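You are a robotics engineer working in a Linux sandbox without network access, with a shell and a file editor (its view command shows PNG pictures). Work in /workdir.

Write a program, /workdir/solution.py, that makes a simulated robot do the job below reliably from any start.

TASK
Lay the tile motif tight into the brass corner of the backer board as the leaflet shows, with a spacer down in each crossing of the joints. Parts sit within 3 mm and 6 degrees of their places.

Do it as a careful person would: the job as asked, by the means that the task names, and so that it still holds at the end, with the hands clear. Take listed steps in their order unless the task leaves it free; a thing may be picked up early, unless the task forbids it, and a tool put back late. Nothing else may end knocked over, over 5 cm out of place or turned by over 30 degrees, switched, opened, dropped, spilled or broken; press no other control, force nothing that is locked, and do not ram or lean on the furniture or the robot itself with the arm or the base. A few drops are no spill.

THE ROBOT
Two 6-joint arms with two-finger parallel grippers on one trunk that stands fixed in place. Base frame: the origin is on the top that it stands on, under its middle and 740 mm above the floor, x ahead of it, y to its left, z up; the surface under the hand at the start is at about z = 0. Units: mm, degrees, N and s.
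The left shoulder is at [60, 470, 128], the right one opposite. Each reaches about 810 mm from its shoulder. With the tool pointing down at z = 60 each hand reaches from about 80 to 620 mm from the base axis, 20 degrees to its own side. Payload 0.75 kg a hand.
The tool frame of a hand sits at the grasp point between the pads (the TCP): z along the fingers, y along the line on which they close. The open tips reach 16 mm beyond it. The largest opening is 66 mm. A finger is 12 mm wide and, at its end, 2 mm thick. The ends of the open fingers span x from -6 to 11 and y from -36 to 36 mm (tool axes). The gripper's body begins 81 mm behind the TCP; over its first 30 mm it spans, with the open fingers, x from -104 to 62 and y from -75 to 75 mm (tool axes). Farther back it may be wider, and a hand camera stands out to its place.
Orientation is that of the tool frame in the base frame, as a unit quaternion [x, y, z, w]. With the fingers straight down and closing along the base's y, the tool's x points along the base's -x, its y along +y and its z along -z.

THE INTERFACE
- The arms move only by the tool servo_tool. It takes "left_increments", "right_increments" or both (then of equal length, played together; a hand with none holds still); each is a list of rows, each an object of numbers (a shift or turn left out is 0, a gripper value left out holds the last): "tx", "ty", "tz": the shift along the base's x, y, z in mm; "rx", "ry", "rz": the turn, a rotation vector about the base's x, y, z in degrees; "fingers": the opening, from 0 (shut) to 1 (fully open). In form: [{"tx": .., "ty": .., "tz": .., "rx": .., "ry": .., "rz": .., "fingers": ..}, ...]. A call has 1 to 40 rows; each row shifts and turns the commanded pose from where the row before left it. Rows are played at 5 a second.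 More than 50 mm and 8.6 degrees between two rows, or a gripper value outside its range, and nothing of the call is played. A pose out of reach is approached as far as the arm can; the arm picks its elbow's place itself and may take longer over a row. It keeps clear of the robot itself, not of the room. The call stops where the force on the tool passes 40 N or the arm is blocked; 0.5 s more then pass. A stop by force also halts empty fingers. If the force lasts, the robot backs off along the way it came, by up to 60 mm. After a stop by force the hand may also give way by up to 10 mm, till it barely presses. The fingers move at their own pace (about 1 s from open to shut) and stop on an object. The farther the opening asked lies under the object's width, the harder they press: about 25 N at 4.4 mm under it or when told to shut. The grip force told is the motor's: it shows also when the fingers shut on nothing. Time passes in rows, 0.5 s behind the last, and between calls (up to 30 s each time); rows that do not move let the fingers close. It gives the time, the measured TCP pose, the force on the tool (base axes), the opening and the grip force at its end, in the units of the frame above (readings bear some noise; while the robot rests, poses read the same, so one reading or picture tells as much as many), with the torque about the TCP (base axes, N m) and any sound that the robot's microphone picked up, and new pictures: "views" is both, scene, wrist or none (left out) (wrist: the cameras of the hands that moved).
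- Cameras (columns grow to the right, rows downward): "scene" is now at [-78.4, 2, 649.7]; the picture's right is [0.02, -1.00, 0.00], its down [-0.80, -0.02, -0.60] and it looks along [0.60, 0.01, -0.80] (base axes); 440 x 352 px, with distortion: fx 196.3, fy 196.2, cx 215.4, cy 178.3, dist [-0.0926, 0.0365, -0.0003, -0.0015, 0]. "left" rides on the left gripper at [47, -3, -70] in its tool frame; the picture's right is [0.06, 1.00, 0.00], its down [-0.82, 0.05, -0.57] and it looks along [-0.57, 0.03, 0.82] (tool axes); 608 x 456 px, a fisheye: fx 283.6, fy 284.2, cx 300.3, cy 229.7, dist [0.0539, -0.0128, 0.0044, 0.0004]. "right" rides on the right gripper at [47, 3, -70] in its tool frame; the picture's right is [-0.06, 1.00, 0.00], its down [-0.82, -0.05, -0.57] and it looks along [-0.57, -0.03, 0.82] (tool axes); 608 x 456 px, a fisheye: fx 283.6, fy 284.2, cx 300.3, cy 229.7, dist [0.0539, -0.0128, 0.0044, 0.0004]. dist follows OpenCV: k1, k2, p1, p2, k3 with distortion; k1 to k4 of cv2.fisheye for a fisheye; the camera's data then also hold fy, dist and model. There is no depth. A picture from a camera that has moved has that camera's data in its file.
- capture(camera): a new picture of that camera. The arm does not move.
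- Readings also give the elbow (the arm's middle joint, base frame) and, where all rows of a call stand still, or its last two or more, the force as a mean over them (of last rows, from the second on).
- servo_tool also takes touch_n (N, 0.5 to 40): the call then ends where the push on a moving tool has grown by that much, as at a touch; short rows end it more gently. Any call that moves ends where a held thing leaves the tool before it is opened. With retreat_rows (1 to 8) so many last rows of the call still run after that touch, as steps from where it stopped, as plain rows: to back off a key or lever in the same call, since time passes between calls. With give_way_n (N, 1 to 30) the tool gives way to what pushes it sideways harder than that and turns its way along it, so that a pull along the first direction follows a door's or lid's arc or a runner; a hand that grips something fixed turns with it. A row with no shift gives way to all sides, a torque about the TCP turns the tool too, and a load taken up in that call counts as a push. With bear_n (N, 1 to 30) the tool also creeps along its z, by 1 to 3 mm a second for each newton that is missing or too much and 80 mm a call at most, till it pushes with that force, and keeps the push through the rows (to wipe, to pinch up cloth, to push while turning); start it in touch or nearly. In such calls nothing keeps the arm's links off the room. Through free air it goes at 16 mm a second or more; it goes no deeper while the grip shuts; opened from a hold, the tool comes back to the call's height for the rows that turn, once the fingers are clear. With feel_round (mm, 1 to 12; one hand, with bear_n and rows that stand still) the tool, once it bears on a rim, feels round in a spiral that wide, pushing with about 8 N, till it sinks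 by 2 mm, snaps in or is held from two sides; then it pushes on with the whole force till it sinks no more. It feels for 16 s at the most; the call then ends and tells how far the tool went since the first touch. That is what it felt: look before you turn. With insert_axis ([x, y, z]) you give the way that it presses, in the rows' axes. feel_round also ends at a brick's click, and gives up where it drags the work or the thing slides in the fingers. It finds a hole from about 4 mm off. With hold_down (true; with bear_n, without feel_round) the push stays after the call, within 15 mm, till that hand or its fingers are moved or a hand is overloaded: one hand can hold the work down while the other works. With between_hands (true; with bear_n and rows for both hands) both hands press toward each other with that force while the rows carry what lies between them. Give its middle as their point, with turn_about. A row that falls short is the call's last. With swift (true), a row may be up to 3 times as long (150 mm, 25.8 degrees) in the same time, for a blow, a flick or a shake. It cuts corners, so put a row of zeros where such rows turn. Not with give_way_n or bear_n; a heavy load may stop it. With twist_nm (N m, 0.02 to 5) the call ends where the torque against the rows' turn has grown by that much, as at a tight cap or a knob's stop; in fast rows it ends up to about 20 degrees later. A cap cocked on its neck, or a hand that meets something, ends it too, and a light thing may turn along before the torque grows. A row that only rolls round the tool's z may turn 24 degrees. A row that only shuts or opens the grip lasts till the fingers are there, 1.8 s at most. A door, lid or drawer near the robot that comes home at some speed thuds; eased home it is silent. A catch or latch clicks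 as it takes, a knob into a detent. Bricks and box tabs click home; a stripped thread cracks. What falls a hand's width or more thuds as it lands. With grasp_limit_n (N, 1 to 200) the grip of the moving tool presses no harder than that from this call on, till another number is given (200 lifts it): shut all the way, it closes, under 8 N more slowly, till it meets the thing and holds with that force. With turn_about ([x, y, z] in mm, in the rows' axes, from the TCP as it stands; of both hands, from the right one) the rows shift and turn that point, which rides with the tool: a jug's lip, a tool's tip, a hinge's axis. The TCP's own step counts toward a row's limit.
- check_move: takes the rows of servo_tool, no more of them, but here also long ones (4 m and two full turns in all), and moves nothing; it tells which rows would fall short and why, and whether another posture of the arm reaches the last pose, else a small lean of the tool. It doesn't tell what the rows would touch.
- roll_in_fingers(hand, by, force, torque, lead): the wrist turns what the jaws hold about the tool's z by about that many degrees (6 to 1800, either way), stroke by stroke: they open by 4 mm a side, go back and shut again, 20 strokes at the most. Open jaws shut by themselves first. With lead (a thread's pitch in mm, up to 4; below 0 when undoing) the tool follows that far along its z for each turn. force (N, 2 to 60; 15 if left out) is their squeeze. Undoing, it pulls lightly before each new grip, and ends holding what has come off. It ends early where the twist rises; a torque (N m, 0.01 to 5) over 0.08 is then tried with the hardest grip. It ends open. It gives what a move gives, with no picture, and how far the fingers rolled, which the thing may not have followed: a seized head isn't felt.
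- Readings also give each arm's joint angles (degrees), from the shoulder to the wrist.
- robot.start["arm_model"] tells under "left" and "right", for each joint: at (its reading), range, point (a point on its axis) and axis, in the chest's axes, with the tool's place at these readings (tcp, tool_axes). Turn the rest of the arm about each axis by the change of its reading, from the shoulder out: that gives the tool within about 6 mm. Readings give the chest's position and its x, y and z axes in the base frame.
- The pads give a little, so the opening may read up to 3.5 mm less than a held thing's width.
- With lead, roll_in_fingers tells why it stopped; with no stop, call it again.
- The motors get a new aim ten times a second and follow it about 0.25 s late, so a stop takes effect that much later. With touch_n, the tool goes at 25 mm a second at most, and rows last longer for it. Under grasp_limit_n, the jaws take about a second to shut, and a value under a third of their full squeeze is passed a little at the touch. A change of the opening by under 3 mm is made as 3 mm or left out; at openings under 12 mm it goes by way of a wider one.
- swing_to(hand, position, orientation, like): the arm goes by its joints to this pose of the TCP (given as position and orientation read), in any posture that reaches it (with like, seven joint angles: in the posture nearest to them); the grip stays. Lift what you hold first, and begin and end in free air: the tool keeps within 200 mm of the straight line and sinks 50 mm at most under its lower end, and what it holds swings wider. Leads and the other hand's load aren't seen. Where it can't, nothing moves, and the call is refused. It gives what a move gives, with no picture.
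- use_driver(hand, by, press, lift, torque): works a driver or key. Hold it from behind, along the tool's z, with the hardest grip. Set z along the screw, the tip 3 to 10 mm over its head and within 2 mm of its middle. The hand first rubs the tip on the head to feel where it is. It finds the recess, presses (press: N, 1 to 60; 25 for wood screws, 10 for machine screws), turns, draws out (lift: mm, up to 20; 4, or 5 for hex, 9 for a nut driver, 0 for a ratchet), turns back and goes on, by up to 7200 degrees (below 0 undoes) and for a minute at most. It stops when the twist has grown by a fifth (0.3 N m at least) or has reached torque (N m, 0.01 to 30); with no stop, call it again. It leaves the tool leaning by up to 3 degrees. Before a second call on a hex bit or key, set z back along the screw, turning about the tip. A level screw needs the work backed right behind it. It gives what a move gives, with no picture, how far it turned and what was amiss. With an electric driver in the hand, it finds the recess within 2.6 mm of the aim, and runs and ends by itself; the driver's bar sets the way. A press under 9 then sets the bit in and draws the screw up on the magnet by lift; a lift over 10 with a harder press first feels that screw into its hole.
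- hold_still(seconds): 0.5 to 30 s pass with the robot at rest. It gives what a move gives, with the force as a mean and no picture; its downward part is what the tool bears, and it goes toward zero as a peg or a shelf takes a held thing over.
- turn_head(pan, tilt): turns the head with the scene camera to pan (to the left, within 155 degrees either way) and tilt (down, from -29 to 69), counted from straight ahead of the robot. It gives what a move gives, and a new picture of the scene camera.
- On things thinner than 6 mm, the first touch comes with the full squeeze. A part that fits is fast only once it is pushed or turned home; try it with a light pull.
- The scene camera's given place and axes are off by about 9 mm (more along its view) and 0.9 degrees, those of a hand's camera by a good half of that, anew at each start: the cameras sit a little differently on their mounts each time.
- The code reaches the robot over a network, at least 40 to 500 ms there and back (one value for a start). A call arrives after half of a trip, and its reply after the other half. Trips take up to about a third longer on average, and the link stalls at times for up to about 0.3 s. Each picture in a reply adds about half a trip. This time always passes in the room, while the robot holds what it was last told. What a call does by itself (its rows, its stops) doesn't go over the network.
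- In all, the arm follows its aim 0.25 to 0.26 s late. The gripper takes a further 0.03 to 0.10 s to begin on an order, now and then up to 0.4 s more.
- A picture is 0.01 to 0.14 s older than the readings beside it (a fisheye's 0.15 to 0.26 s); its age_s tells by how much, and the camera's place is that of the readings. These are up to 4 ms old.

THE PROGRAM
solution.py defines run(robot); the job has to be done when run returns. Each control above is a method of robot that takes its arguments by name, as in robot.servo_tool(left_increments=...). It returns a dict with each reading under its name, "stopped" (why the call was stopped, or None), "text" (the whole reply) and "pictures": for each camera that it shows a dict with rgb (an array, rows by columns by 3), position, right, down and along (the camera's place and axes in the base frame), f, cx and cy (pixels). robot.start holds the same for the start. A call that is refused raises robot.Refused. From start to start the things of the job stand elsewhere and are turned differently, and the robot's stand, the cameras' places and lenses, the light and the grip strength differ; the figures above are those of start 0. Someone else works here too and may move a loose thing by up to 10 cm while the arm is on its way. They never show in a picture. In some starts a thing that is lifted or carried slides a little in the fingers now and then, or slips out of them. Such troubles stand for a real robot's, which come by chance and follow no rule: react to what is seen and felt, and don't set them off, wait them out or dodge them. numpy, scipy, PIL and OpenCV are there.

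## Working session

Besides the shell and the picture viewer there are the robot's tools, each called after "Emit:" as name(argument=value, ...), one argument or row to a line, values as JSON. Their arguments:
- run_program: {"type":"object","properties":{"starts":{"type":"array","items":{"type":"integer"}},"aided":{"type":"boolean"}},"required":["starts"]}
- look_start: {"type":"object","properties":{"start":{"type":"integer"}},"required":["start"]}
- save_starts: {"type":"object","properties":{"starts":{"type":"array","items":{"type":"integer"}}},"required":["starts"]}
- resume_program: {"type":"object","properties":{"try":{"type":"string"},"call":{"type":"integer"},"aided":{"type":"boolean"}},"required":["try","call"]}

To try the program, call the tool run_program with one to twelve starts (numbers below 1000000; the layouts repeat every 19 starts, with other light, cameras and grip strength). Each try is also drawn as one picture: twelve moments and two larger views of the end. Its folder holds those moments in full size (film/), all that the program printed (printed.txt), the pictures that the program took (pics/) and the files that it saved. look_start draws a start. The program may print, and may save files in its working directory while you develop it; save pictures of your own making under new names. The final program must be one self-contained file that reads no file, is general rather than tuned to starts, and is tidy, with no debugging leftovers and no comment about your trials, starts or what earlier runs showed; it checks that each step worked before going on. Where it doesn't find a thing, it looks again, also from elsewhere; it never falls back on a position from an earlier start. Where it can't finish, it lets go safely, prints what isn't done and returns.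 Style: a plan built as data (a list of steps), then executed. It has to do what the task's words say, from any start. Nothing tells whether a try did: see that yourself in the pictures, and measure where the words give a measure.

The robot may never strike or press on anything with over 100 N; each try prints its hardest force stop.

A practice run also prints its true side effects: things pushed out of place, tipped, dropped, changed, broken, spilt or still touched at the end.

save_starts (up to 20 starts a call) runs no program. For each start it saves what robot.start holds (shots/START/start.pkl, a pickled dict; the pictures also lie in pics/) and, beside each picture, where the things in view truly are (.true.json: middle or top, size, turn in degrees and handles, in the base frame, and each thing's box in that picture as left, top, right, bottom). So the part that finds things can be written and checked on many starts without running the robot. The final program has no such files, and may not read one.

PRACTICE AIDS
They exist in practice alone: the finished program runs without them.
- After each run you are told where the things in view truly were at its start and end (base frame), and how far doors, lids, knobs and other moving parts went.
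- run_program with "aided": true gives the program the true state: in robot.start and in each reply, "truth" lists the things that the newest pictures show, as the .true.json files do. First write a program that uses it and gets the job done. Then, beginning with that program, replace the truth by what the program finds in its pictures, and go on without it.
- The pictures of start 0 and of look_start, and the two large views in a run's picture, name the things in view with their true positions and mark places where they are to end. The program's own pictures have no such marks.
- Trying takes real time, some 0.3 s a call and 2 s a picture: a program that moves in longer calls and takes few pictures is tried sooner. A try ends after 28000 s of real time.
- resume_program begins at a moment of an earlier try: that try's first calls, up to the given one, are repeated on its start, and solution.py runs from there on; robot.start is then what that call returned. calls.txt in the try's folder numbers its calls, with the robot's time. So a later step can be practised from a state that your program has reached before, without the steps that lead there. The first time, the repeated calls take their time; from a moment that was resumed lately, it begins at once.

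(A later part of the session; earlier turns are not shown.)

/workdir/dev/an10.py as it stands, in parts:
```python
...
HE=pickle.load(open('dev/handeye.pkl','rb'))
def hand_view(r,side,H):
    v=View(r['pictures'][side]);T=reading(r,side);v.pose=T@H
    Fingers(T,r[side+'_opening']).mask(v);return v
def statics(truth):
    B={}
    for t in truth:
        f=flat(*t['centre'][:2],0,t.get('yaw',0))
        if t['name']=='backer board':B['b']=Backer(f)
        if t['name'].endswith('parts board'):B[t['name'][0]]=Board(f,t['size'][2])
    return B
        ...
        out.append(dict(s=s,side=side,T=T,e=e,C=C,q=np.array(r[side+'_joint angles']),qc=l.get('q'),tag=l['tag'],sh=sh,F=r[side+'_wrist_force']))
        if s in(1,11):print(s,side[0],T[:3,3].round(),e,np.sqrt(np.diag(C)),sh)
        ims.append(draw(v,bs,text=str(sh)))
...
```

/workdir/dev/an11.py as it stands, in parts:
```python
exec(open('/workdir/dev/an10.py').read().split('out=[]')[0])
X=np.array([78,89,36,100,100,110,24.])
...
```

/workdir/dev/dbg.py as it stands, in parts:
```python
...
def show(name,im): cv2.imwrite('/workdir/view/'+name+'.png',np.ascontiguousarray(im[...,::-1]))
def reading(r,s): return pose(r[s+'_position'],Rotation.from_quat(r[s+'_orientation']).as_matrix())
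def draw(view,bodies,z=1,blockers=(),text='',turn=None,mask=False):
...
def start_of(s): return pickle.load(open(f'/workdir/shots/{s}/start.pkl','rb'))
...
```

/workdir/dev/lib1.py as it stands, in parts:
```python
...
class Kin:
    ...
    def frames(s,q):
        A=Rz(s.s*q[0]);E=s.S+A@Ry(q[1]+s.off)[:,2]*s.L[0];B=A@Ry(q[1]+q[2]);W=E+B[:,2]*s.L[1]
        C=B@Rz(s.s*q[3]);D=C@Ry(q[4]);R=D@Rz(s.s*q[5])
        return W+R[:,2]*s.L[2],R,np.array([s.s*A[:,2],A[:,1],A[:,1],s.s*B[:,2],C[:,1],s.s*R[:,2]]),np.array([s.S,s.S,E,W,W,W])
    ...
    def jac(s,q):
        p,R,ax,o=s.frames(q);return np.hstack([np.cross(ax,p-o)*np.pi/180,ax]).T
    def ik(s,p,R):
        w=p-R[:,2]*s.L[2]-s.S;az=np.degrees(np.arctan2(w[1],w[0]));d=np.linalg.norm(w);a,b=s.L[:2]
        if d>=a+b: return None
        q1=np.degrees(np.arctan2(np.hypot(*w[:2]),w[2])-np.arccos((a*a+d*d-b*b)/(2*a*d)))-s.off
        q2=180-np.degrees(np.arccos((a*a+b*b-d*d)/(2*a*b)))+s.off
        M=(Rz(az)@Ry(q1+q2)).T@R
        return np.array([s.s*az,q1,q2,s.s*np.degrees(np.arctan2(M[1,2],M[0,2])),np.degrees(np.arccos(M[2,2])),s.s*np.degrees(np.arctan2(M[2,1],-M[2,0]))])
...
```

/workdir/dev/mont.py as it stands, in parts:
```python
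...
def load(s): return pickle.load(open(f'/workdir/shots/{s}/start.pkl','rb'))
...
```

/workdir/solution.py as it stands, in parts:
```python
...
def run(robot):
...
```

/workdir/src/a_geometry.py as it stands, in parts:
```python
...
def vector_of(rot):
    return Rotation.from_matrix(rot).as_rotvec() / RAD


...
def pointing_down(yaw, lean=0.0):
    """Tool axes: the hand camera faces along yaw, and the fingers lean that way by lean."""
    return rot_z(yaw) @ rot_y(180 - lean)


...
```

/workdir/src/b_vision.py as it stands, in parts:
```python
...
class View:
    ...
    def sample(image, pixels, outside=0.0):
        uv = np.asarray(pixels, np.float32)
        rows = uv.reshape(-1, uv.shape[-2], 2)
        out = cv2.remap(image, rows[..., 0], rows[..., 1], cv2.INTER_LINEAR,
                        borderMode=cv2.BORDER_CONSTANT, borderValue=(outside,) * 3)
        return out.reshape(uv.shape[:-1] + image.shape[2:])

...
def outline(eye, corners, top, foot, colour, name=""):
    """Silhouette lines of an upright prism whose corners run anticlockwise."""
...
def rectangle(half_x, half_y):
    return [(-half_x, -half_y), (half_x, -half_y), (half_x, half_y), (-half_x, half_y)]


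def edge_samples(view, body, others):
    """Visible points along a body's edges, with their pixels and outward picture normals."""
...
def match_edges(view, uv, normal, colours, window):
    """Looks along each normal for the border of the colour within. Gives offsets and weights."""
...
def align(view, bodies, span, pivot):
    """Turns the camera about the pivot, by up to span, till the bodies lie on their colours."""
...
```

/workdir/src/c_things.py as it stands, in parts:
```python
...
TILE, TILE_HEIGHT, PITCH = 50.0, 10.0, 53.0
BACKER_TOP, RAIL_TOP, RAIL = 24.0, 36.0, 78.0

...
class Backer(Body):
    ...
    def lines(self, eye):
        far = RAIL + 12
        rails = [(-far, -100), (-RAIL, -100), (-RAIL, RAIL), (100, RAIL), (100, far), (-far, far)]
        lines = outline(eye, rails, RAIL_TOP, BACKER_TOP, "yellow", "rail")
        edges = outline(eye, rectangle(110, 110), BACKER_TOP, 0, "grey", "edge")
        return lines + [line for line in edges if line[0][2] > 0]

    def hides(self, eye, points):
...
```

```bash
cd /workdir; sed -i 's/BACKER_TOP, RAIL_TOP, RAIL = 24.0, 36.0, 78.0/BACKER_TOP, RAIL_TOP, RAIL = 26.0, 36.0, 78.5/' src/c_things.py; python3 - <<'E'
s=open('/workdir/src/c_things.py').read()
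s=s.replace('''        lines = outline(eye, rails, RAIL_TOP, BACKER_TOP, "yellow", "rail")
        edges = outline(eye, rectangle(110, 110), BACKER_TOP, 0, "grey", "edge")
        return lines + [line for line in edges if line[0][2] > 0]
''','''        return (outline(eye, rails, RAIL_TOP, BACKER_TOP, "yellow", "rail")
                + outline(eye, rectangle(110, 110), BACKER_TOP, BACKER_TOP, "grey", "edge"))
''')
open('/workdir/src/c_things.py','w').write(s)
E
python3 dev/an10.py
```

```text
11 l [ 294.00   61.00  172.00] [-1.27 -3.90  2.44 -1.46 -0.22  2.26] [ 0.45  0.28  0.11  0.04  0.12  0.06] (365, 442)
11 l [ 293.00   61.00   77.00] [-2.72 -5.60  2.92 -1.91 -0.56  2.20] [ 0.40  0.30  0.12  0.04  0.11  0.10] (262, 276)
11 l [ 292.00   60.00   77.00] [-3.04 -5.36  3.19 -2.20 -0.30  2.19] [ 0.45  0.35  0.15  0.09  0.12  0.24] (193, 261)
11 l [ 291.00   62.00   79.00] [-2.35 -6.02  2.91 -1.77  0.07  2.17] [ 0.40  0.25  0.08  0.03  0.08  0.10] (340, 361)
11 l [ 293.00   62.00   87.00] [-2.56 -5.48  2.88 -1.83 -0.12  2.41] [ 0.68  0.44  0.23  0.13  0.17  0.23] (117, 177)
11 l [ 313.00   41.00   68.00] [-3.32 -6.17  5.41 -2.68  0.70  1.61] [ 0.41  0.28  0.10  0.05  0.07  0.15] (168, 267)
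11 l [ 293.00   69.00   80.00] [ 0.37  0.11  4.79 -1.87  0.57  2.13] [ 0.49  0.28  0.11  0.04  0.09  0.20] (177, 313)
11 l [ 272.00  151.00   94.00] [-1.69 -5.60  1.40 -1.66 -0.24  2.14] [ 0.51  0.27  0.29  0.06  0.16  0.10] (275, 357)
11 l [ 314.00  268.00  137.00] [ 0.33 -3.88  1.19 -0.87 -0.86  2.16] [ 0.73  0.59  0.22  0.13  0.17  0.15] (174, 204)
11 l [ 233.00  319.00   93.00] [-0.64 -5.13  2.33 -1.47 -0.46  2.27] [ 0.40  0.41  0.20  0.06  0.09  0.10] (197, 301)
11 l [ 410.00  270.00   93.00] [-0.35 -3.74  1.59 -1.14 -0.78  2.14] [ 0.31  0.62  0.73  0.08  0.08  0.08] (280, 390)
11 r [295.00 -24.00 171.00] [ 3.90 -4.26 -0.93 -3.28 -1.03 -1.89] [ 0.44  0.26  0.10  0.04  0.11  0.08] (375, 433)
11 r [293.00 -25.00  72.00] [ 3.43 -2.90  0.82 -2.23 -1.30 -1.72] [ 0.39  0.26  0.10  0.04  0.11  0.11] (201, 214)
11 r [292.00 -24.00  72.00] [ 3.38 -2.94  0.56 -2.12 -0.92 -1.79] [ 0.59  0.39  0.15  0.13  0.13  0.16] (191, 202)
11 r [292.00 -25.00  76.00] [ 3.35 -3.01  0.21 -2.28 -0.98 -1.58] [ 0.40  0.23  0.08  0.03  0.08  0.10] (305, 398)
11 r [293.00 -26.00  84.00] [-1.09 -3.32 -0.13 -2.43 -2.50 -1.12] [ 0.51  0.49  0.24  0.19  0.18  0.25] (125, 144)
11 r [313.00  -6.00  62.00] [ 2.30 -1.37 -0.95 -1.07 -0.19 -1.31] [ 0.49  0.32  0.12  0.09  0.08  0.17] (126, 265)
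11 r [292.00 -34.00  75.00] [-0.93 -2.13 -2.76  0.05  0.97 -0.13] [ 0.53  0.32  0.18  0.06  0.12  0.16] (117, 282)
11 r [ 272.00 -115.00   92.00] [ 5.02 -2.83  1.71 -2.65 -0.89 -1.34] [ 0.64  0.25  0.35  0.04  0.22  0.12] (258, 323)
11 r [ 314.00 -230.00  133.00] [ 2.94 -3.27  0.38 -3.04  0.00 -1.19] [ 0.68  0.65  0.18  0.19  0.14  0.16] (126, 126)
11 r [ 233.00 -283.00   90.00] [ 4.89 -2.96  1.61 -2.28  0.09 -1.08] [ 0.54  0.44  0.49  0.09  0.16  0.14] (178, 231)
11 r [ 410.00 -233.00   91.00] [ 1.60 -2.00  0.43 -2.34  0.23 -1.60] [ 0.32  0.33  0.17  0.04  0.07  0.10] (242, 377)
1 l [ 342.00   42.00   83.00] [-0.32  3.78  5.68 -2.16  2.90  2.93] [ 0.67  0.37  0.27  0.11  0.19  0.13] (204, 272)
1 l [ 334.00   37.00   80.00] [-0.20  3.83  5.90 -2.14  2.84  2.79] [ 0.41  0.36  0.23  0.11  0.14  0.13] (216, 290)
1 l [ 341.00   42.00   80.00] [-0.72  3.15  5.72 -2.16  2.66  2.83] [ 0.70  0.37  0.27  0.11  0.20  0.12] (195, 269)
1 l [ 350.00   49.00   80.00] [-0.83  3.27  5.08 -2.20  2.75  2.93] [ 0.70  0.36  0.30  0.11  0.23  0.12] (187, 249)
1 l [ 343.00   44.00   80.00] [-0.49  3.69  5.07 -2.12  2.66  2.95] [ 0.70  0.37  0.29  0.11  0.21  0.12] (190, 259)
1 l [ 342.00   44.00   75.00] [-0.66  3.60  5.30 -2.15  2.60  2.95] [ 0.77  0.37  0.28  0.11  0.24  0.13] (192, 257)
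1 l [ 342.00   44.00   76.00] [-0.85  3.41  4.82 -2.19  2.69  2.91] [ 0.72  0.36  0.27  0.11  0.22  0.13] (190, 257)
1 l [ 342.00   42.00   99.00] [-0.20  4.11  3.89 -2.13  3.08  3.11] [ 0.60  0.39  0.29  0.11  0.15  0.12] (231, 296)
1 l [ 343.00   42.00   99.00] [-0.33  4.09  4.99 -2.28  2.95  2.97] [ 0.60  0.39  0.30  0.12  0.15  0.12] (236, 298)
1 l [ 339.00   47.00   89.00] [-0.78  2.75  6.16 -2.13  2.73  3.05] [ 0.52  0.28  0.18  0.07  0.18  0.10] (219, 287)
1 l [ 341.00   44.00   93.00] [-0.48  3.86  5.00 -2.21  2.93  2.89] [ 0.61  0.37  0.28  0.11  0.17  0.12] (224, 289)
1 l [ 346.00   38.00  103.00] [-0.22  4.66  4.15 -2.25  3.15  2.93] [ 0.58  0.40  0.29  0.12  0.14  0.12] (233, 297)
1 l [ 344.00   41.00   98.00] [ 0.33  3.75  5.79 -2.37  2.85  3.07] [ 0.61  0.40  0.30  0.12  0.16  0.13] (224, 294)
1 l [ 335.00   35.00   98.00] [-0.27  3.45  6.36 -1.84  2.91  2.79] [ 0.36  0.28  0.13  0.07  0.11  0.10] (292, 366)
1 l [ 342.00   41.00   95.00] [-1.09  3.18  5.91 -2.21  2.96  3.01] [ 0.47  0.31  0.19  0.09  0.14  0.11] (225, 301)
1 l [ 351.00   48.00   93.00] [-0.67  3.74  4.50 -2.27  3.00  2.98] [ 0.69  0.39  0.32  0.12  0.20  0.12] (199, 263)
1 l [ 343.00   42.00   94.00] [ 0.64  4.11  4.93 -2.01  2.79  2.93] [ 0.67  0.39  0.29  0.12  0.18  0.12] (210, 283)
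1 l [ 335.00   50.00   96.00] [-1.08  2.88  5.19 -2.12  2.56  3.06] [ 0.45  0.27  0.16  0.07  0.15  0.10] (256, 326)
1 l [ 341.00   43.00   94.00] [-0.99  3.48  5.55 -2.02  2.96  3.00] [ 0.48  0.31  0.20  0.09  0.15  0.11] (225, 295)
1 l [ 348.00   33.00   93.00] [-5.35  4.52  8.79 -3.11  2.54  2.68] [ 0.97  0.45  0.34  0.15  0.30  0.14] (176, 296)
1 l [ 342.00   42.00   94.00] [-0.03  3.51  4.98 -2.24  2.92  2.99] [ 0.62  0.38  0.28  0.11  0.17  0.12] (216, 292)
1 l [ 342.00   42.00   94.00] [-0.60  3.63  5.30 -2.18  2.91  3.02] [ 0.54  0.27  0.14  0.06  0.17  0.10] (215, 297)
1 l [ 342.00   42.00   94.00] [-0.21  3.97  5.02 -2.15  2.95  2.96] [ 0.63  0.39  0.29  0.12  0.17  0.12] (218, 292)
1 l [ 341.00   42.00   94.00] [-1.16  3.42  5.24 -2.18  2.79  3.14] [ 0.43  0.37  0.24  0.11  0.14  0.12] (233, 300)
1 l [ 342.00   42.00   94.00] [-0.50  3.79  5.08 -2.22  2.98  2.72] [ 0.57  0.38  0.27  0.11  0.16  0.12] (215, 291)
0.03589606285095215 0.05572009086608887
```

```bash
cd /workdir; sed -i "s/    if s==6: show.*/    ALL[s]=ims/; s/^out=\[\]/out=[];ALL={}/; s/if s in(1,11):print/if 0:print/" dev/an10.py; echo "show('a',tile_up([ALL[s][i] for s,i in((11,15),(11,16),(11,17),(11,6),(1,19),(1,2))],3))" >> dev/an10.py; python3 dev/an10.py
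```

```text
0.03031611442565918 0.04970288276672363
```

View /workdir/view/a.png

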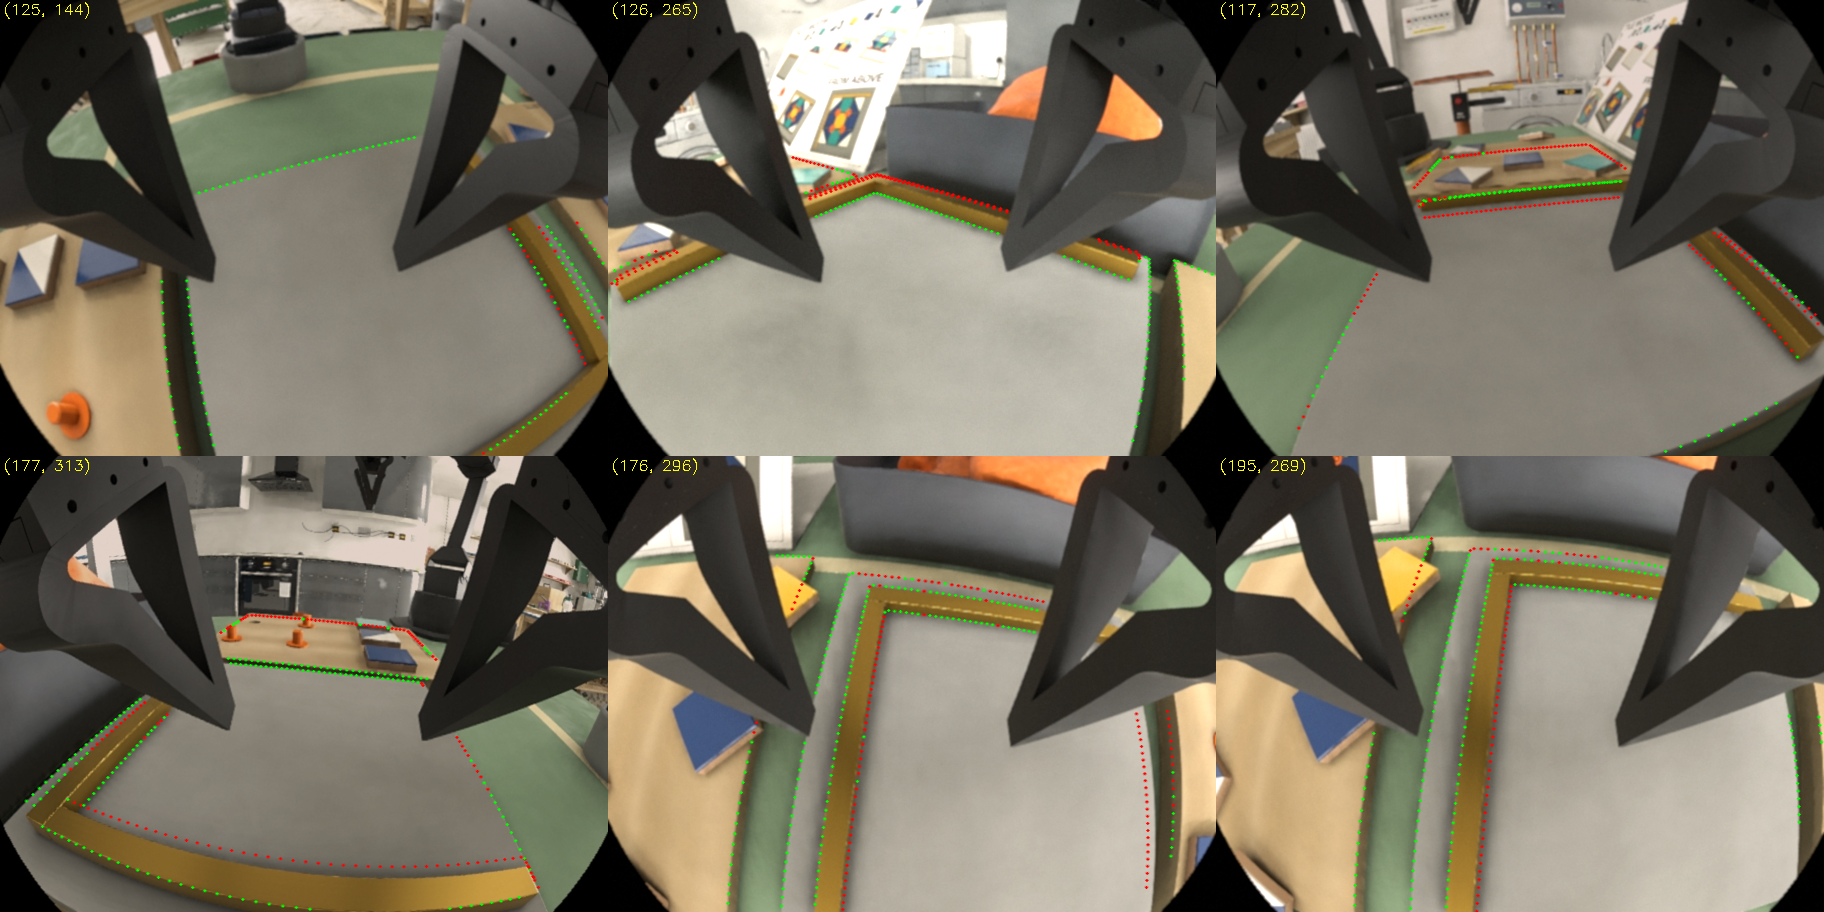

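```bash
cd /workdir; cat > dev/an12.py <<'E'
exec(open('/workdir/dev/an10.py').read().split('out=[]')[0])
D=pickle.load(open(f'runs/006_start1/log.pkl','rb'));B=statics(D['start']['truth'])
l=[l for l in D['log'] if l['side'] in l['r']['pictures']][2];r=l['r'];B.update(statics(r['truth']))
v=hand_view(r,'left',HE[1,'left']);T=reading(r,'left');bs=list(B.values());align(v,bs,8,T[:3,3]);fit(v,bs,(10,5,3,2),(10,2),T[:3,3])
b=B['b'];P,uv,n,c,nm=edge_samples(v,b,bs)
for name in sorted(set(nm)):
    i=np.flatnonzero(nm==name);o,w=match_edges(v,uv[i],n[i],c[i],3)
    prof=v.sample(v.rgb,uv[i][:,None]+np.arange(-8,9)[None,:,None]*n[i][:,None])[len(i)//3:len(i)//3+4].mean(0)
    print(name,len(i),np.median(o).round(2),w.mean().round(2));print(prof.T.round().astype(int))
im=draw(v,bs,z=3);show('a',im[200:900,600:1500])
E
python3 dev/an12.py
```

```text
edge0 7 -2.0 0.0
[[ 205  205  205  205  206  206  206  206  207  207  207  208  208  208  208  189  157]
 [ 198  198  198  198  198  198  199  199  200  200  200  200  200  200  200  182  151]
 [ 184  183  183  183  184  184  185  185  185  186  186  186  186  186  186  169  140]]
edge1 17 -3.85 0.0
[[ 207  208  208  208  207  208  208  208  208  208  208  209  210  211  211  207  186]
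 [ 200  201  201  200  200  201  202  202  201  202  202  202  203  204  204  201  181]
 [ 187  187  187  187  187  188  188  188  188  188  188  189  190  191  191  188  168]]
edge2 29 1.15 0.34
[[ 137  136  135  136  138  140  143  146  148  151  154  157  160  161  161  160  159]
 [ 116  122  127  130  133  135  138  141  143  144  145  146  147  148  148  147  146]
 [  81  100  113  119  123  125  127  129  128  125  119  115  113  112  111  110  110]]
edge3 45 0.02 0.98
[[ 160  162  164  165  165  165  163  153  132  108   97   95   96   96   96   98   99]
 [ 155  157  159  159  159  160  159  152  134  115  107  107  109  109  109  110  111]
 [ 143  145  147  148  148  148  146  137  116   94   83   82   82   82   82   83   84]]
rail0 6 -3.53 0.0
[[ 177  178  180  180  181  182  182  183  184  185  185  162   83   15    0    0    0]
 [ 136  137  139  139  140  140  141  141  142  142  143  125   64   11    0    0    0]
 [  55   56   57   57   57   58   58   58   58   58   58   50   25    4    0    0    0]]
rail1 45 -1.74 0.99
[[ 108  106  104  104  105  106  103   98   95   94   95   98  100  104  108  113  119]
 [  82   81   79   79   81   83   84   84   85   88   91   94   97  100  104  109  115]
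 [  31   30   29   30   35   43   51   59   68   75   81   85   88   91   94   99  104]]
rail2 24 0.31 0.92
[[ 137  126  122  119  117  113  109  107  111  121  131  136  140  145  151  157  161]
 [ 106   96   93   91   89   86   84   85   95  111  124  131  136  141  147  152  155]
 [  40   35   36   35   34   34   36   45   66   92  111  120  125  130  136  141  145]]
rail4 26 0.01 0.86
[[ 147  145  144  144  143  143  143  141  138  135  134  134  136  139  142  145  148]
 [ 112  110  110  110  109  109  110  111  115  120  125  129  132  134  137  140  143]
 [  45   45   44   45   45   46   50   59   76   95  110  117  121  124  126  128  129]]
rail5 45 -0.25 0.95
[[ 142  142  142  142  141  141  141  141  133  122  114  112  113  114  115  117  120]
 [ 108  108  107  107  107  107  109  113  112  108  107  108  109  111  112  113  116]
 [  42   42   42   42   42   43   50   64   78   87   94   98  101  102  102  104  106]]
```

View /workdir/view/a.png

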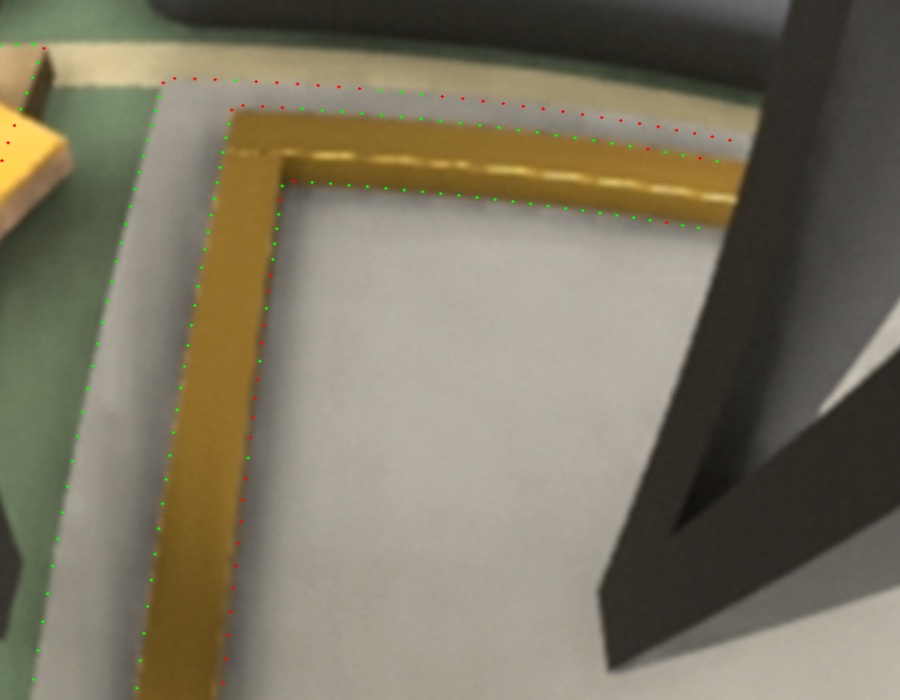

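```bash
cd /workdir; cat > dev/an13.py <<'E'
exec(open('/workdir/dev/dbg.py').read())
import sys;sys.path.insert(0,'dev');import lib1
O=pickle.load(open('dev/cal.pkl','rb'))
for key in sorted({(o['s'],o['side']) for o in O}):
    if key[0]==1: continue
    k=lib1.Kin(start_of(key[0]),key[1]);os_=[o for o in O if (o['s'],o['side'])==key and o['sh'][0]>.6*o['sh'][1]]
    for mode in (0,1):
        A=[];y=[];W=[]
        for o in os_:
            q=k.ik(o['T'][:3,3],o['T'][:3,:3]);J=k.jac(q);p,R,ax,org=k.frames(q)
            tau=J[2]/np.pi*180/400
            A.append(np.c_[J,np.eye(6)[:,:3],J*tau*mode] );y.append(o['e']);W.append(np.linalg.inv(o['C']+np.diag([.3,.3,.3,.1,.1,.1])**2))
        pr=np.diag(np.r_[[2.]*6,[3.]*3,[1]*6]**-2.);w=np.ones(len(A))
        for it in range(6):
            x=np.linalg.solve(pr+sum(ww*a.T@m@a for a,m,ww in zip(A,W,w)),sum(ww*a.T@m@b for a,m,b,ww in zip(A,W,y,w)))
            r=np.array([b-a@x for a,b in zip(A,y)]);w=np.array([1/(1+e@m@e/12)**2 for e,m in zip(r,W)])
        print(key if not mode else ' '*len(str(key)),len(A),x[:9],x[[10,11,13]],'res',np.median(abs(r),0)*1.48)
E
python3 dev/an13.py
```

```text
(4, 'left') 9 [-0.61 -0.02 -0.28  0.94  2.37  1.60  4.25  0.39 -0.31] [ 0.00  0.00  0.00] res [ 1.12  1.15  0.15  0.40  0.21  0.12]
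            9 [-0.74  1.04 -1.31  0.97  2.58  1.44  2.72  1.15  0.24] [ 0.49 -0.51  0.10] res [ 0.53  0.51  0.14  0.19  0.18  0.12]
(4, 'right') 8 [ 1.15  0.14 -0.17 -2.52 -0.01 -6.51  1.30 -0.41 -0.37] [ 0.00  0.00  0.00] res [ 0.60  0.41  0.45  0.20  0.21  0.23]
             8 [ 1.22  0.77 -0.30 -2.51  0.23 -6.43  1.76 -0.59 -1.53] [ 0.75 -0.05 -0.91] res [ 0.60  0.30  0.37  0.17  0.19  0.22]
(6, 'left') 10 [-0.39 -0.06  0.05  1.27  1.42 -2.23  5.22  1.78  0.51] [ 0.00  0.00  0.00] res [ 0.43  0.30  0.27  0.16  0.18  0.11]
            10 [-0.44 -0.10 -0.04  1.29  1.49 -2.28  4.95  1.69  0.20] [-0.03 -0.07 -0.55] res [ 0.55  0.35  0.23  0.13  0.16  0.11]
(6, 'right') 10 [ 1.53  0.17 -0.31 -4.59 -0.67  2.12 -2.47  3.30 -0.30] [ 0.00  0.00  0.00] res [ 0.93  0.79  0.32  0.26  0.17  0.26]
             10 [ 1.50  0.60 -0.66 -4.58 -0.77  2.08 -3.00  2.88  0.55] [ 0.24 -0.40  0.17] res [ 0.73  0.87  0.24  0.26  0.18  0.25]
(8, 'left') 11 [-0.16 -0.01 -0.19 -0.32  0.17  1.21 -1.93 -0.91 -0.36] [ 0.00  0.00  0.00] res [ 0.76  0.47  0.37  0.19  0.26  0.14]
            11 [-0.19 -0.50  0.11 -0.31  0.16  1.19 -1.56 -1.65 -0.68] [-0.31  0.18 -0.21] res [ 0.74  0.46  0.41  0.21  0.24  0.14]
(8, 'right') 8 [-1.08 -0.30  0.07  2.70  0.89  4.41  2.36 -1.32 -0.79] [ 0.00  0.00  0.00] res [ 0.84  0.47  0.25  0.14  0.27  0.17]
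             8 [-1.18  0.30 -0.41  2.70  0.97  4.31  1.28 -1.29 -0.15] [ 0.33 -0.39 -0.59] res [ 0.78  0.29  0.17  0.12  0.22  0.17]
(11, 'left') 10 [-0.17 -0.24 -0.21  0.85 -1.24  1.74 -4.03  0.02 -0.05] [ 0.00  0.00  0.00] res [ 0.71  0.42  0.54  0.28  0.30  0.15]
             10 [-0.26  0.83 -0.54  0.89 -1.36  1.61 -5.44  1.08  1.76] [ 0.58 -0.01  0.31] res [ 0.48  0.33  0.28  0.15  0.22  0.12]
(11, 'right') 9 [ 0.56  0.19 -0.55 -1.90  1.83  2.72  3.86  1.58 -0.89] [ 0.00  0.00  0.00] res [ 0.62  0.34  0.32  0.08  0.27  0.18]
              9 [ 0.49  0.35 -0.82 -1.87  1.87  2.66  3.42  1.69 -0.75] [ 0.10 -0.32 -0.41] res [ 0.47  0.34  0.28  0.05  0.14  0.15]
(12, 'left') 10 [-0.07  0.13 -0.27  0.18 -1.06 -0.32 -4.44 -1.15  0.76] [ 0.00  0.00  0.00] res [ 0.42  0.42  0.19  0.23  0.24  0.04]
             10 [-0.18  0.48 -0.70  0.22 -1.04 -0.45 -5.37 -1.02  0.94] [ 0.21 -0.39  0.34] res [ 0.49  0.55  0.14  0.18  0.16  0.06]
(12, 'right') 10 [ 0.24  0.00 -0.07 -0.71  2.03 -2.91  6.73  1.01 -0.79] [ 0.00  0.00  0.00] res [ 0.41  0.46  0.20  0.13  0.16  0.07]
              10 [ 0.21  0.27 -0.26 -0.70  2.02 -2.94  6.32  0.89 -0.34] [ 0.15 -0.19 -0.24] res [ 0.30  0.42  0.22  0.11  0.19  0.07]
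(13, 'left') 11 [-1.17 -0.21 -0.09  1.75 -0.60  2.47 -5.32 -0.99 -1.06] [ 0.00  0.00  0.00] res [ 0.78  0.82  0.36  0.21  0.23  0.09]
             11 [-1.17  0.43  0.29  1.75 -0.74  2.47 -4.91 -1.53 -0.74] [ 0.74  0.24 -0.66] res [ 0.60  0.72  0.21  0.17  0.27  0.11]
(13, 'right') 5 [-0.51 -0.76  0.27  3.70 -0.87 -2.02 -0.40 -1.24 -0.42] [ 0.00  0.00  0.00] res [ 2.17  4.74  2.34  1.91  1.29  0.18]
              5 [-1.24 -1.02  0.14  4.86 -1.45 -2.95 -1.65 -4.87 -0.83] [-0.17 -0.59 -0.21] res [ 0.51  1.13  0.15  0.19  0.34  0.09]
```

```bash
cd /workdir; cat > dev/an14.py <<'E'
exec(open('/workdir/dev/dbg.py').read())
import sys;sys.path.insert(0,'dev');import lib1
IDX=lib1.IDX
for run in('006_start3','006_start1'):
  D=pickle.load(open(f'runs/{run}/log.pkl','rb'))
  side='left';k=lib1.Kin(D['start'],side);prev=None
  for l in D['log']:
    if l['side']!=side: continue
    r=l['r'];T=reading(r,side);q=k.ik(T[:3,3],T[:3,:3]);qj=np.array(r[side+'_joint angles'])[IDX]
    if prev is not None: print('%5.1f'%r['time_s'],'dc',(l['q']-prev[0]).round(1),'dq',q-prev[1],'lag',l['q']-q,'F',np.round(r[side+'_wrist_force']).astype(int), (qj-q).round(1) if run[-1]=='3' and l['tag']=='' else '')
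    prev=l['q'],q
E
python3 dev/an14.py | sed 's/  */ /g'
```

```text
 5.8 dc [ 1.20 -2.20 1.80 1.50 1.50 1.50] dq [ 1.41 0.01 0.59 1.05 1.05 1.51] lag [ 0.01 -0.71 -1.21 0.47 1.11 0.09] F [ 6 -11 2] 
 7.1 dc [ 0.40 -0.70 0.50 0.50 0.50 0.50] dq [ 0.22 -0.15 0.59 0.75 0.35 0.67] lag [ 0.15 -1.21 -1.26 0.17 1.21 -0.14] F [ 7 -12 0] 
 8.6 dc [-1.60 2.90 -2.30 -2.00 -2.00 -2.00] dq [-1.33 0.34 -1.74 -1.54 -1.02 -1.78] lag [-0.08 1.31 -1.86 -0.24 0.28 -0.31] F [-6 11 -2] 
 10.3 dc [-1.20 2.20 -1.80 -1.50 -1.50 -1.50] dq [-1.11 1.93 -1.09 -1.67 -2.28 -1.41] lag [-0.17 1.58 -2.57 -0.06 1.06 -0.40] F [-6 8 -2] 
 11.6 dc [-0.40 0.70 -0.50 -0.50 -0.50 -0.50] dq [-0.43 1.03 -1.06 -0.40 0.03 -0.77] lag [-0.10 1.20 -2.05 -0.11 0.58 -0.08] F [-7 11 -1] 
 13.9 dc [ -5.30 -26.60 42.30 2.00 -14.30 -94.90] dq [ -5.76 -23.65 39.58 2.86 -12.34 -95.63] lag [ 0.36 -1.72 0.71 -1.02 -1.41 0.64] F [ 5 -7 0] [ 0.00 0.10 -0.10 -0.00 0.00 -0.10]
 15.6 dc [ 1.20 -2.20 1.80 1.50 1.50 1.50] dq [ 0.92 -2.30 1.78 1.45 1.12 1.29] lag [ 0.64 -1.62 0.73 -0.97 -1.03 0.85] F [ 5 -7 0] 
 16.9 dc [ 0.40 -0.70 0.50 0.50 0.50 0.50] dq [ 0.23 -0.62 0.55 0.69 0.54 0.55] lag [ 0.77 -1.66 0.72 -1.21 -1.12 0.75] F [ 7 -7 0] 
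 18.4 dc [-1.60 2.90 -2.30 -2.00 -2.00 -2.00] dq [-1.37 0.67 -1.51 -1.70 -1.43 -2.16] lag [ 0.58 0.53 -0.11 -1.46 -1.64 0.96] F [-4 4 0] 
 20.2 dc [-1.20 2.20 -1.80 -1.50 -1.50 -1.50] dq [-1.17 2.18 -1.81 -1.45 -1.48 -1.44] lag [ 0.55 0.55 -0.11 -1.51 -1.66 0.90] F [-5 7 0] 
 21.5 dc [-0.40 0.70 -0.50 -0.50 -0.50 -0.50] dq [-0.29 0.52 -0.40 -0.54 -0.77 -0.63] lag [ 0.48 0.69 -0.25 -1.42 -1.34 1.08] F [-4 5 -1] 
 23.8 dc [-23.00 -9.20 11.70 1.90 -1.10 67.40] dq [-22.63 -7.66 11.72 0.93 -2.31 67.87] lag [ 0.15 -0.85 -0.22 -0.40 -0.15 0.63] F [ 8 -5 0] [ 0.00 0.00 -0.10 0.10 0.00 0.00]
 25.5 dc [ 1.20 -2.20 1.80 1.50 1.50 1.50] dq [ 0.91 -2.20 1.68 1.35 1.13 1.52] lag [ 0.44 -0.85 -0.10 -0.25 0.21 0.61] F [ 7 -4 0] 
 26.8 dc [ 0.40 -0.70 0.50 0.50 0.50 0.40] dq [ 0.30 -0.71 0.55 0.62 0.48 0.57] lag [ 0.50 -0.80 -0.12 -0.42 0.19 0.49] F [ 7 -3 0] 
 28.3 dc [-1.60 2.90 -2.30 -2.00 -2.00 -1.90] dq [-1.36 0.56 -1.24 -1.45 -1.54 -2.06] lag [ 0.30 1.50 -1.21 -0.92 -0.23 0.60] F [-5 4 -1] 
 30.0 dc [-1.20 2.20 -1.80 -1.50 -1.50 -1.50] dq [-1.10 2.52 -2.17 -1.67 -1.47 -1.47] lag [ 0.21 1.18 -0.84 -0.75 -0.25 0.57] F [-5 2 0] 
 31.3 dc [-0.40 0.70 -0.50 -0.50 -0.50 -0.40] dq [-0.38 0.59 -0.41 -0.54 -0.45 -0.19] lag [ 0.22 1.25 -0.97 -0.66 -0.25 0.31] F [-6 2 -1] 
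 33.6 dc [ 14.90 -38.60 42.10 1.90 -2.00 15.30] dq [ 14.48 -37.84 40.44 1.53 -0.88 14.86] lag [ 0.67 0.44 0.69 -0.24 -1.40 0.76] F [ 4 -5 1] [-0.00 0.00 -0.00 -0.00 -0.00 -0.00]
 35.3 dc [ 1.20 -2.20 1.80 1.50 1.50 1.50] dq [ 1.65 -2.57 2.02 1.11 1.00 2.05] lag [ 0.22 0.81 0.48 0.15 -0.90 0.20] F [ 5 -3 0] 
 36.6 dc [ 0.40 -0.70 0.50 0.50 0.50 0.50] dq [ 0.05 -0.81 0.47 0.68 0.53 0.28] lag [ 0.53 0.96 0.55 -0.09 -0.98 0.38] F [ 5 -4 0] 
 37.9 dc [-1.60 2.90 -2.30 -2.00 -2.00 -2.00] dq [-1.35 1.45 -1.25 -1.48 -1.55 -1.75] lag [ 0.32 2.37 -0.54 -0.56 -1.38 0.18] F [-4 4 -1] 
 39.6 dc [-1.20 2.20 -1.80 -1.50 -1.50 -1.50] dq [-1.11 2.59 -1.99 -1.55 -1.61 -1.67] lag [ 0.23 1.98 -0.35 -0.51 -1.26 0.35] F [-4 3 -2] 
 40.9 dc [-0.40 0.70 -0.50 -0.50 -0.50 -0.50] dq [-0.64 0.57 -0.35 -0.29 -0.59 -0.97] lag [ 0.51 2.07 -0.54 -0.66 -1.12 0.88] F [-5 2 -1] 
 43.8 dc [ 20.50 43.60 -46.30 -6.00 -25.20 -24.30] dq [ 20.66 44.63 -45.65 -5.06 -26.24 -24.67] lag [ 0.38 1.09 -1.21 -1.58 -0.11 1.23] F [-4 6 -1] [ 0.00 0.20 -0.20 0.00 0.10 -0.20]
 45.5 dc [ 1.20 -2.20 1.80 1.50 1.50 1.50] dq [ 1.09 0.03 0.98 1.51 1.12 1.20] lag [ 0.49 -1.15 -0.39 -1.59 0.27 1.53] F [ 3 -6 -2] 
 46.8 dc [ 0.40 -0.70 0.50 0.50 0.50 0.50] dq [ 0.45 -0.40 0.39 -0.01 0.49 0.49] lag [ 0.40 -1.40 -0.24 -1.12 0.23 1.49] F [ 4 -8 -1] 
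 48.3 dc [-1.60 2.90 -2.30 -2.00 -2.00 -2.00] dq [-1.52 0.39 -1.37 -1.05 -1.37 -2.33] lag [ 0.36 1.06 -1.21 -2.03 -0.35 1.87] F [-5 6 -1] 
 50.0 dc [-1.20 2.20 -1.80 -1.50 -1.50 -1.50] dq [-1.25 2.38 -1.99 -1.44 -1.69 -1.47] lag [ 0.41 0.89 -1.03 -2.09 -0.16 1.84] F [-4 7 -1] 
 51.3 dc [-0.40 0.70 -0.50 -0.50 -0.50 -0.50] dq [-0.10 0.45 -0.08 -0.73 -0.68 -0.17] lag [ 0.15 1.09 -1.49 -1.81 0.07 1.56] F [-4 7 1] 
 54.6 dc [-22.20 -49.50 27.60 9.90 52.70 23.40] dq [-22.43 -48.16 25.17 8.50 53.26 24.26] lag [ 0.37 -0.22 0.90 -0.44 -0.50 0.71] F [ 4 -4 2] [-0.00 0.10 -0.10 -0.00 0.00 -0.10]
 3.8 dc [ 0.00 0.40 3.00 -0.00 -3.40 -0.50] dq [-0.11 -0.20 3.26 -0.03 -3.57 -0.69] lag [-0.00 -0.21 -1.09 0.06 0.47 0.12] F [ 6 -7 1] 
 4.8 dc [ 1.20 0.00 0.00 0.00 0.00 0.00] dq [ 1.13 0.03 0.49 -0.06 -0.42 0.15] lag [ 0.07 -0.24 -1.58 0.11 0.89 -0.03] F [ 6 -9 1] 
 5.9 dc [-1.20 0.00 0.00 0.00 0.00 0.00] dq [-1.08 -0.01 0.10 0.18 0.04 -0.18] lag [-0.05 -0.23 -1.68 -0.06 0.85 0.15] F [ 7 -9 0] 
 7.0 dc [-1.20 0.00 0.00 0.00 0.00 0.00] dq [-1.24 -0.13 0.17 -0.16 -0.03 0.15] lag [-0.02 -0.09 -1.85 0.10 0.88 -0.01] F [ 0 0 -2] 
 8.0 dc [ 1.20 0.00 0.00 0.00 0.00 0.00] dq [ 0.95 0.05 -0.13 0.14 0.09 -0.09] lag [ 0.23 -0.14 -1.72 -0.05 0.79 0.08] F [ 4 -5 -1] 
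 9.1 dc [ 0.00 2.50 0.00 0.00 0.00 0.00] dq [ 0.09 0.51 0.12 -0.05 0.03 0.06] lag [ 0.14 1.85 -1.84 0.00 0.76 0.02] F [ 0 0 1] 
 10.1 dc [ 0.00 -2.50 0.00 0.00 0.00 0.00] dq [ 0.05 -0.12 0.05 -0.08 -0.01 0.06] lag [ 0.09 -0.53 -1.89 0.09 0.76 -0.04] F [ 4 -5 -2] 
 11.2 dc [ 0.00 -2.50 0.00 0.00 0.00 0.00] dq [ 0.03 -2.52 -0.13 0.02 0.10 -0.01] lag [ 0.06 -0.50 -1.76 0.07 0.67 -0.03] F [ 2 -4 -1] 
 12.3 dc [ 0.00 2.50 0.00 0.00 0.00 0.00] dq [-0.03 0.02 -0.00 0.00 -0.02 0.08] lag [ 0.09 1.98 -1.75 0.06 0.69 -0.11] F [-2 2 1] 
 13.4 dc [ 0.00 0.00 2.00 0.00 0.00 0.00] dq [ 0.02 0.37 1.38 0.04 0.13 0.02] lag [ 0.08 1.60 -1.14 0.02 0.56 -0.12] F [ 1 0 1] 
 14.4 dc [ 0.00 0.00 -2.00 0.00 0.00 0.00] dq [-0.02 0.10 -0.96 0.04 0.04 0.04] lag [ 0.10 1.51 -2.17 -0.02 0.52 -0.16] F [-5 6 -1] 
 15.5 dc [ 0.00 0.00 -2.00 0.00 0.00 0.00] dq [-0.01 -0.02 -2.08 0.00 -0.03 -0.10] lag [ 0.11 1.53 -2.09 -0.02 0.54 -0.07] F [-5 7 -1] 
 16.5 dc [ 0.00 0.00 2.00 0.00 0.00 0.00] dq [-0.01 0.04 1.05 0.07 -0.02 -0.10] lag [ 0.13 1.49 -1.14 -0.09 0.57 0.03] F [ 0 -2 2] 
 17.7 dc [ 0.00 0.00 0.00 3.00 0.00 0.00] dq [ 0.00 0.02 0.19 3.08 -0.08 0.25] lag [ 0.12 1.47 -1.32 -0.17 0.65 -0.21] F [ 1 -1 1] 
 18.7 dc [ 0.00 0.00 0.00 -3.00 0.00 0.00] dq [ 0.04 -0.03 0.38 -2.76 -0.13 -0.05] lag [ 0.09 1.50 -1.71 -0.41 0.77 -0.16] F [ 2 -3 2] 
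 19.8 dc [ 0.00 0.00 0.00 -3.00 0.00 0.00] dq [-0.01 -0.04 0.22 -3.22 -0.29 -0.04] lag [ 0.09 1.54 -1.93 -0.18 1.06 -0.12] F [ 3 -3 1] 
 20.9 dc [ 0.00 0.00 0.00 3.00 0.00 0.00] dq [ 0.07 0.01 0.03 2.65 0.06 -0.01] lag [ 0.03 1.53 -1.96 0.17 1.00 -0.12] F [-3 4 0] 
 21.9 dc [ 0.00 0.00 0.00 0.00 3.00 0.00] dq [ 0.01 0.11 -0.25 0.29 3.39 -0.10] lag [ 0.01 1.42 -1.71 -0.12 0.61 -0.01] F [-5 8 -1] 
 23.0 dc [ 0.00 0.00 0.00 0.00 -3.00 0.00] dq [ 0.02 -0.08 0.18 -0.13 -2.80 0.06] lag [-0.01 1.50 -1.89 0.00 0.41 -0.07] F [-3 4 0] 
 24.1 dc [ 0.00 0.00 0.00 0.00 -3.00 0.00] dq [-0.05 0.04 -0.09 0.08 -3.49 -0.06] lag [ 0.03 1.46 -1.80 -0.07 0.90 -0.01] F [ 3 -2 1] 
 25.1 dc [ 0.00 0.00 0.00 0.00 3.00 0.00] dq [ 0.04 -0.02 0.06 -0.05 3.08 0.02] lag [-0.00 1.48 -1.87 -0.02 0.81 -0.03] F [-5 7 -1] 
 26.2 dc [ 0.00 0.00 0.00 0.00 0.00 3.00] dq [-0.00 0.15 -0.26 0.02 0.26 2.78] lag [ 0.00 1.32 -1.60 -0.04 0.56 0.19] F [-2 3 0] 
 27.2 dc [ 0.00 0.00 0.00 0.00 0.00 -3.00] dq [-0.02 -0.13 0.26 0.15 -0.31 -2.59] lag [ 0.02 1.46 -1.86 -0.19 0.87 -0.22] F [ 2 -3 2] 
 28.3 dc [ 0.00 0.00 0.00 0.00 0.00 -3.00] dq [-0.00 0.17 -0.29 -0.04 0.56 -2.94] lag [ 0.02 1.29 -1.57 -0.15 0.30 -0.28] F [-2 4 0] 
 29.3 dc [ 0.00 0.00 0.00 0.00 0.00 3.00] dq [ 0.01 -0.10 0.19 -0.19 -0.41 2.86] lag [ 0.01 1.39 -1.77 0.05 0.72 -0.14] F [-2 2 0] 
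```

```bash
cd /workdir; cat > dev/an15.py <<'E'
exec(open('/workdir/dev/dbg.py').read())
import sys;sys.path.insert(0,'dev');import lib1
def load(k,q):
    p,R,ax,o=k.frames(q);S,E,W=o[0],o[2],o[3]
    pts=[(S+E)/2,(E+W)/2,W+(p-W)*.35];m=[1.,.9,1.]
    g=lambda j,first:sum(mm*np.cross(pt-o[j],[0,0,-1])@ax[j] for pt,mm in zip(pts[first:],m[first:]))
    return np.array([0,g(1,0)/1000,g(2,1)/500,g(3,2)/70,g(4,2)/70,0])
for run in('006_start3','006_start16','006_start6','006_start11','006_start12','005_start8','005_start4'):
  D=pickle.load(open(f'runs/{run}/log.pkl','rb'))
  for side in('left','right'):
    k=lib1.Kin(D['start'],side);T0=reading(D['start'],side);pq=k.ik(T0[:3,3],T0[:3,:3]);A=[];y=[];JJ=[];ID=[]
    for l in D['log']:
        if l['side']!=side or 'q' not in l: continue
        r=l['r'];T=reading(r,side);q=k.ik(T[:3,3],T[:3,:3])
        if 'out of reach' in r['text']: break
        J=k.jac(q);Ji=np.linalg.inv(J);s=np.sign(q-pq)*(abs(q-pq)>.35);pq=q;t=load(k,q)
        a=np.c_[Ji[:,:3],Ji[:,3:]@T[:3,:3],np.diag(s),np.diag(s*abs(t))[:,[1,2]],np.diag(t)[:,1:5]]
        A.append(a[s!=0]);y.append((l['q']-q)[s!=0]);ID.append(np.flatnonzero(s))
    if len(A)<8: continue
    A=np.vstack(A);y=np.concatenate(y);ID=np.concatenate(ID)
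    sg=np.r_[[10.]*3,[1]*3,[.5]*6,1.5,.5,[1]*4];x=np.linalg.solve(A.T@A/.04+np.diag(sg**-2),A.T@y/.04);r=y-A@x
    print(run,side[0],'t',x[:3].round(1),'r',x[3:6],'exp',vector_of(pointing_down(0).T@T0[:3,:3]),'d',x[6:14],'g',x[14:],'res',np.array([r[ID==j].std() for j in range(6)]), T0[:3,3])
E
python3 dev/an15.py | sed 's/  */ /g'
```

```text
006_start3 l t [ 0.50 -1.00 -8.40] r [-0.97 0.71 -0.01] exp [-0.57 0.34 0.11] d [ 0.08 0.55 0.34 0.17 0.21 0.07 0.78 0.12] g [-1.57 -0.40 -0.01 -0.31] res [ 0.10 0.12 0.15 0.14 0.14 0.18] [ 332.10 123.00 245.90]
006_start3 r t [-0.20 0.10 -7.70] r [ 0.75 0.67 0.09] exp [ 0.23 0.46 -0.00] d [ 0.07 0.46 0.33 0.20 0.18 0.09 0.90 0.13] g [-1.50 -0.56 -0.39 -0.32] res [ 0.11 0.14 0.17 0.19 0.21 0.22] [ 319.40 -151.60 221.90]
006_start16 l t [ 0.70 -1.90 -8.70] r [-1.17 0.44 -0.02] exp [-0.69 0.34 0.00] d [ 0.17 0.36 0.10 0.13 0.20 0.17 0.90 0.45] g [-1.50 -0.42 0.66 -0.15] res [ 0.20 0.15 0.21 0.14 0.20 0.32] [ 281.40 71.70 272.20]
006_start16 r t [-0.70 -0.10 -6.80] r [ 0.72 0.82 0.02] exp [ 0.34 0.34 -0.11] d [ 0.16 0.52 0.16 0.11 0.12 0.21 0.83 0.28] g [-1.48 -0.66 -0.86 -0.31] res [ 0.09 0.16 0.23 0.12 0.25 0.16] [ 343.70 -238.80 222.30]
006_start6 l t [ 0.50 -0.30 -9.20] r [-1.07 0.74 -0.04] exp [-0.57 0.46 0.00] d [ 0.13 0.22 0.20 0.09 0.20 0.18 1.04 0.20] g [-1.62 -0.51 -1.22 0.53] res [ 0.12 0.13 0.22 0.10 0.19 0.19] [ 335.70 113.10 248.90]
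006_start6 r t [ 0.80 1.90 -8.40] r [ 0.86 0.93 0.03] exp [ 0.34 0.69 -0.11] d [ 0.17 0.71 0.30 0.06 0.28 0.10 0.47 0.24] g [-1.87 -0.09 -0.31 0.17] res [ 0.18 0.13 0.15 0.15 0.15 0.17] [ 368.40 -196.80 221.20]
006_start11 l t [-0.70 0.60 -7.70] r [-0.95 0.73 -0.02] exp [-0.46 0.46 0.11] d [ 0.12 0.12 0.25 0.15 0.27 0.20 1.33 0.26] g [-1.21 -0.89 -0.36 -0.15] res [ 0.06 0.09 0.16 0.15 0.19 0.21] [ 326.00 139.00 220.80]
006_start11 r t [ 0.60 -0.30 -6.70] r [ 0.77 0.73 0.05] exp [ 0.23 0.34 -0.00] d [ 0.10 0.71 0.30 0.04 0.19 0.25 0.60 0.11] g [-1.63 -0.46 -0.58 -0.26] res [ 0.11 0.10 0.14 0.15 0.11 0.17] [ 304.00 -182.60 248.60]
006_start12 l t [ -0.00 -1.00 -11.20] r [-1.12 0.71 0.15] exp [-0.69 0.34 0.11] d [ 0.16 0.21 0.28 0.10 0.20 0.27 1.26 0.29] g [-1.38 -0.66 0.25 0.22] res [ 0.12 0.17 0.31 0.09 0.25 0.19] [ 349.10 64.50 244.60]
006_start12 r t [-0.30 0.20 -6.90] r [ 0.65 0.94 -0.01] exp [ 0.34 0.46 -0.11] d [ 0.18 0.67 0.20 0.12 0.23 0.18 0.69 0.14] g [-1.51 -0.46 0.23 0.03] res [ 0.18 0.13 0.21 0.10 0.19 0.16] [ 354.30 -221.90 222.00]
```

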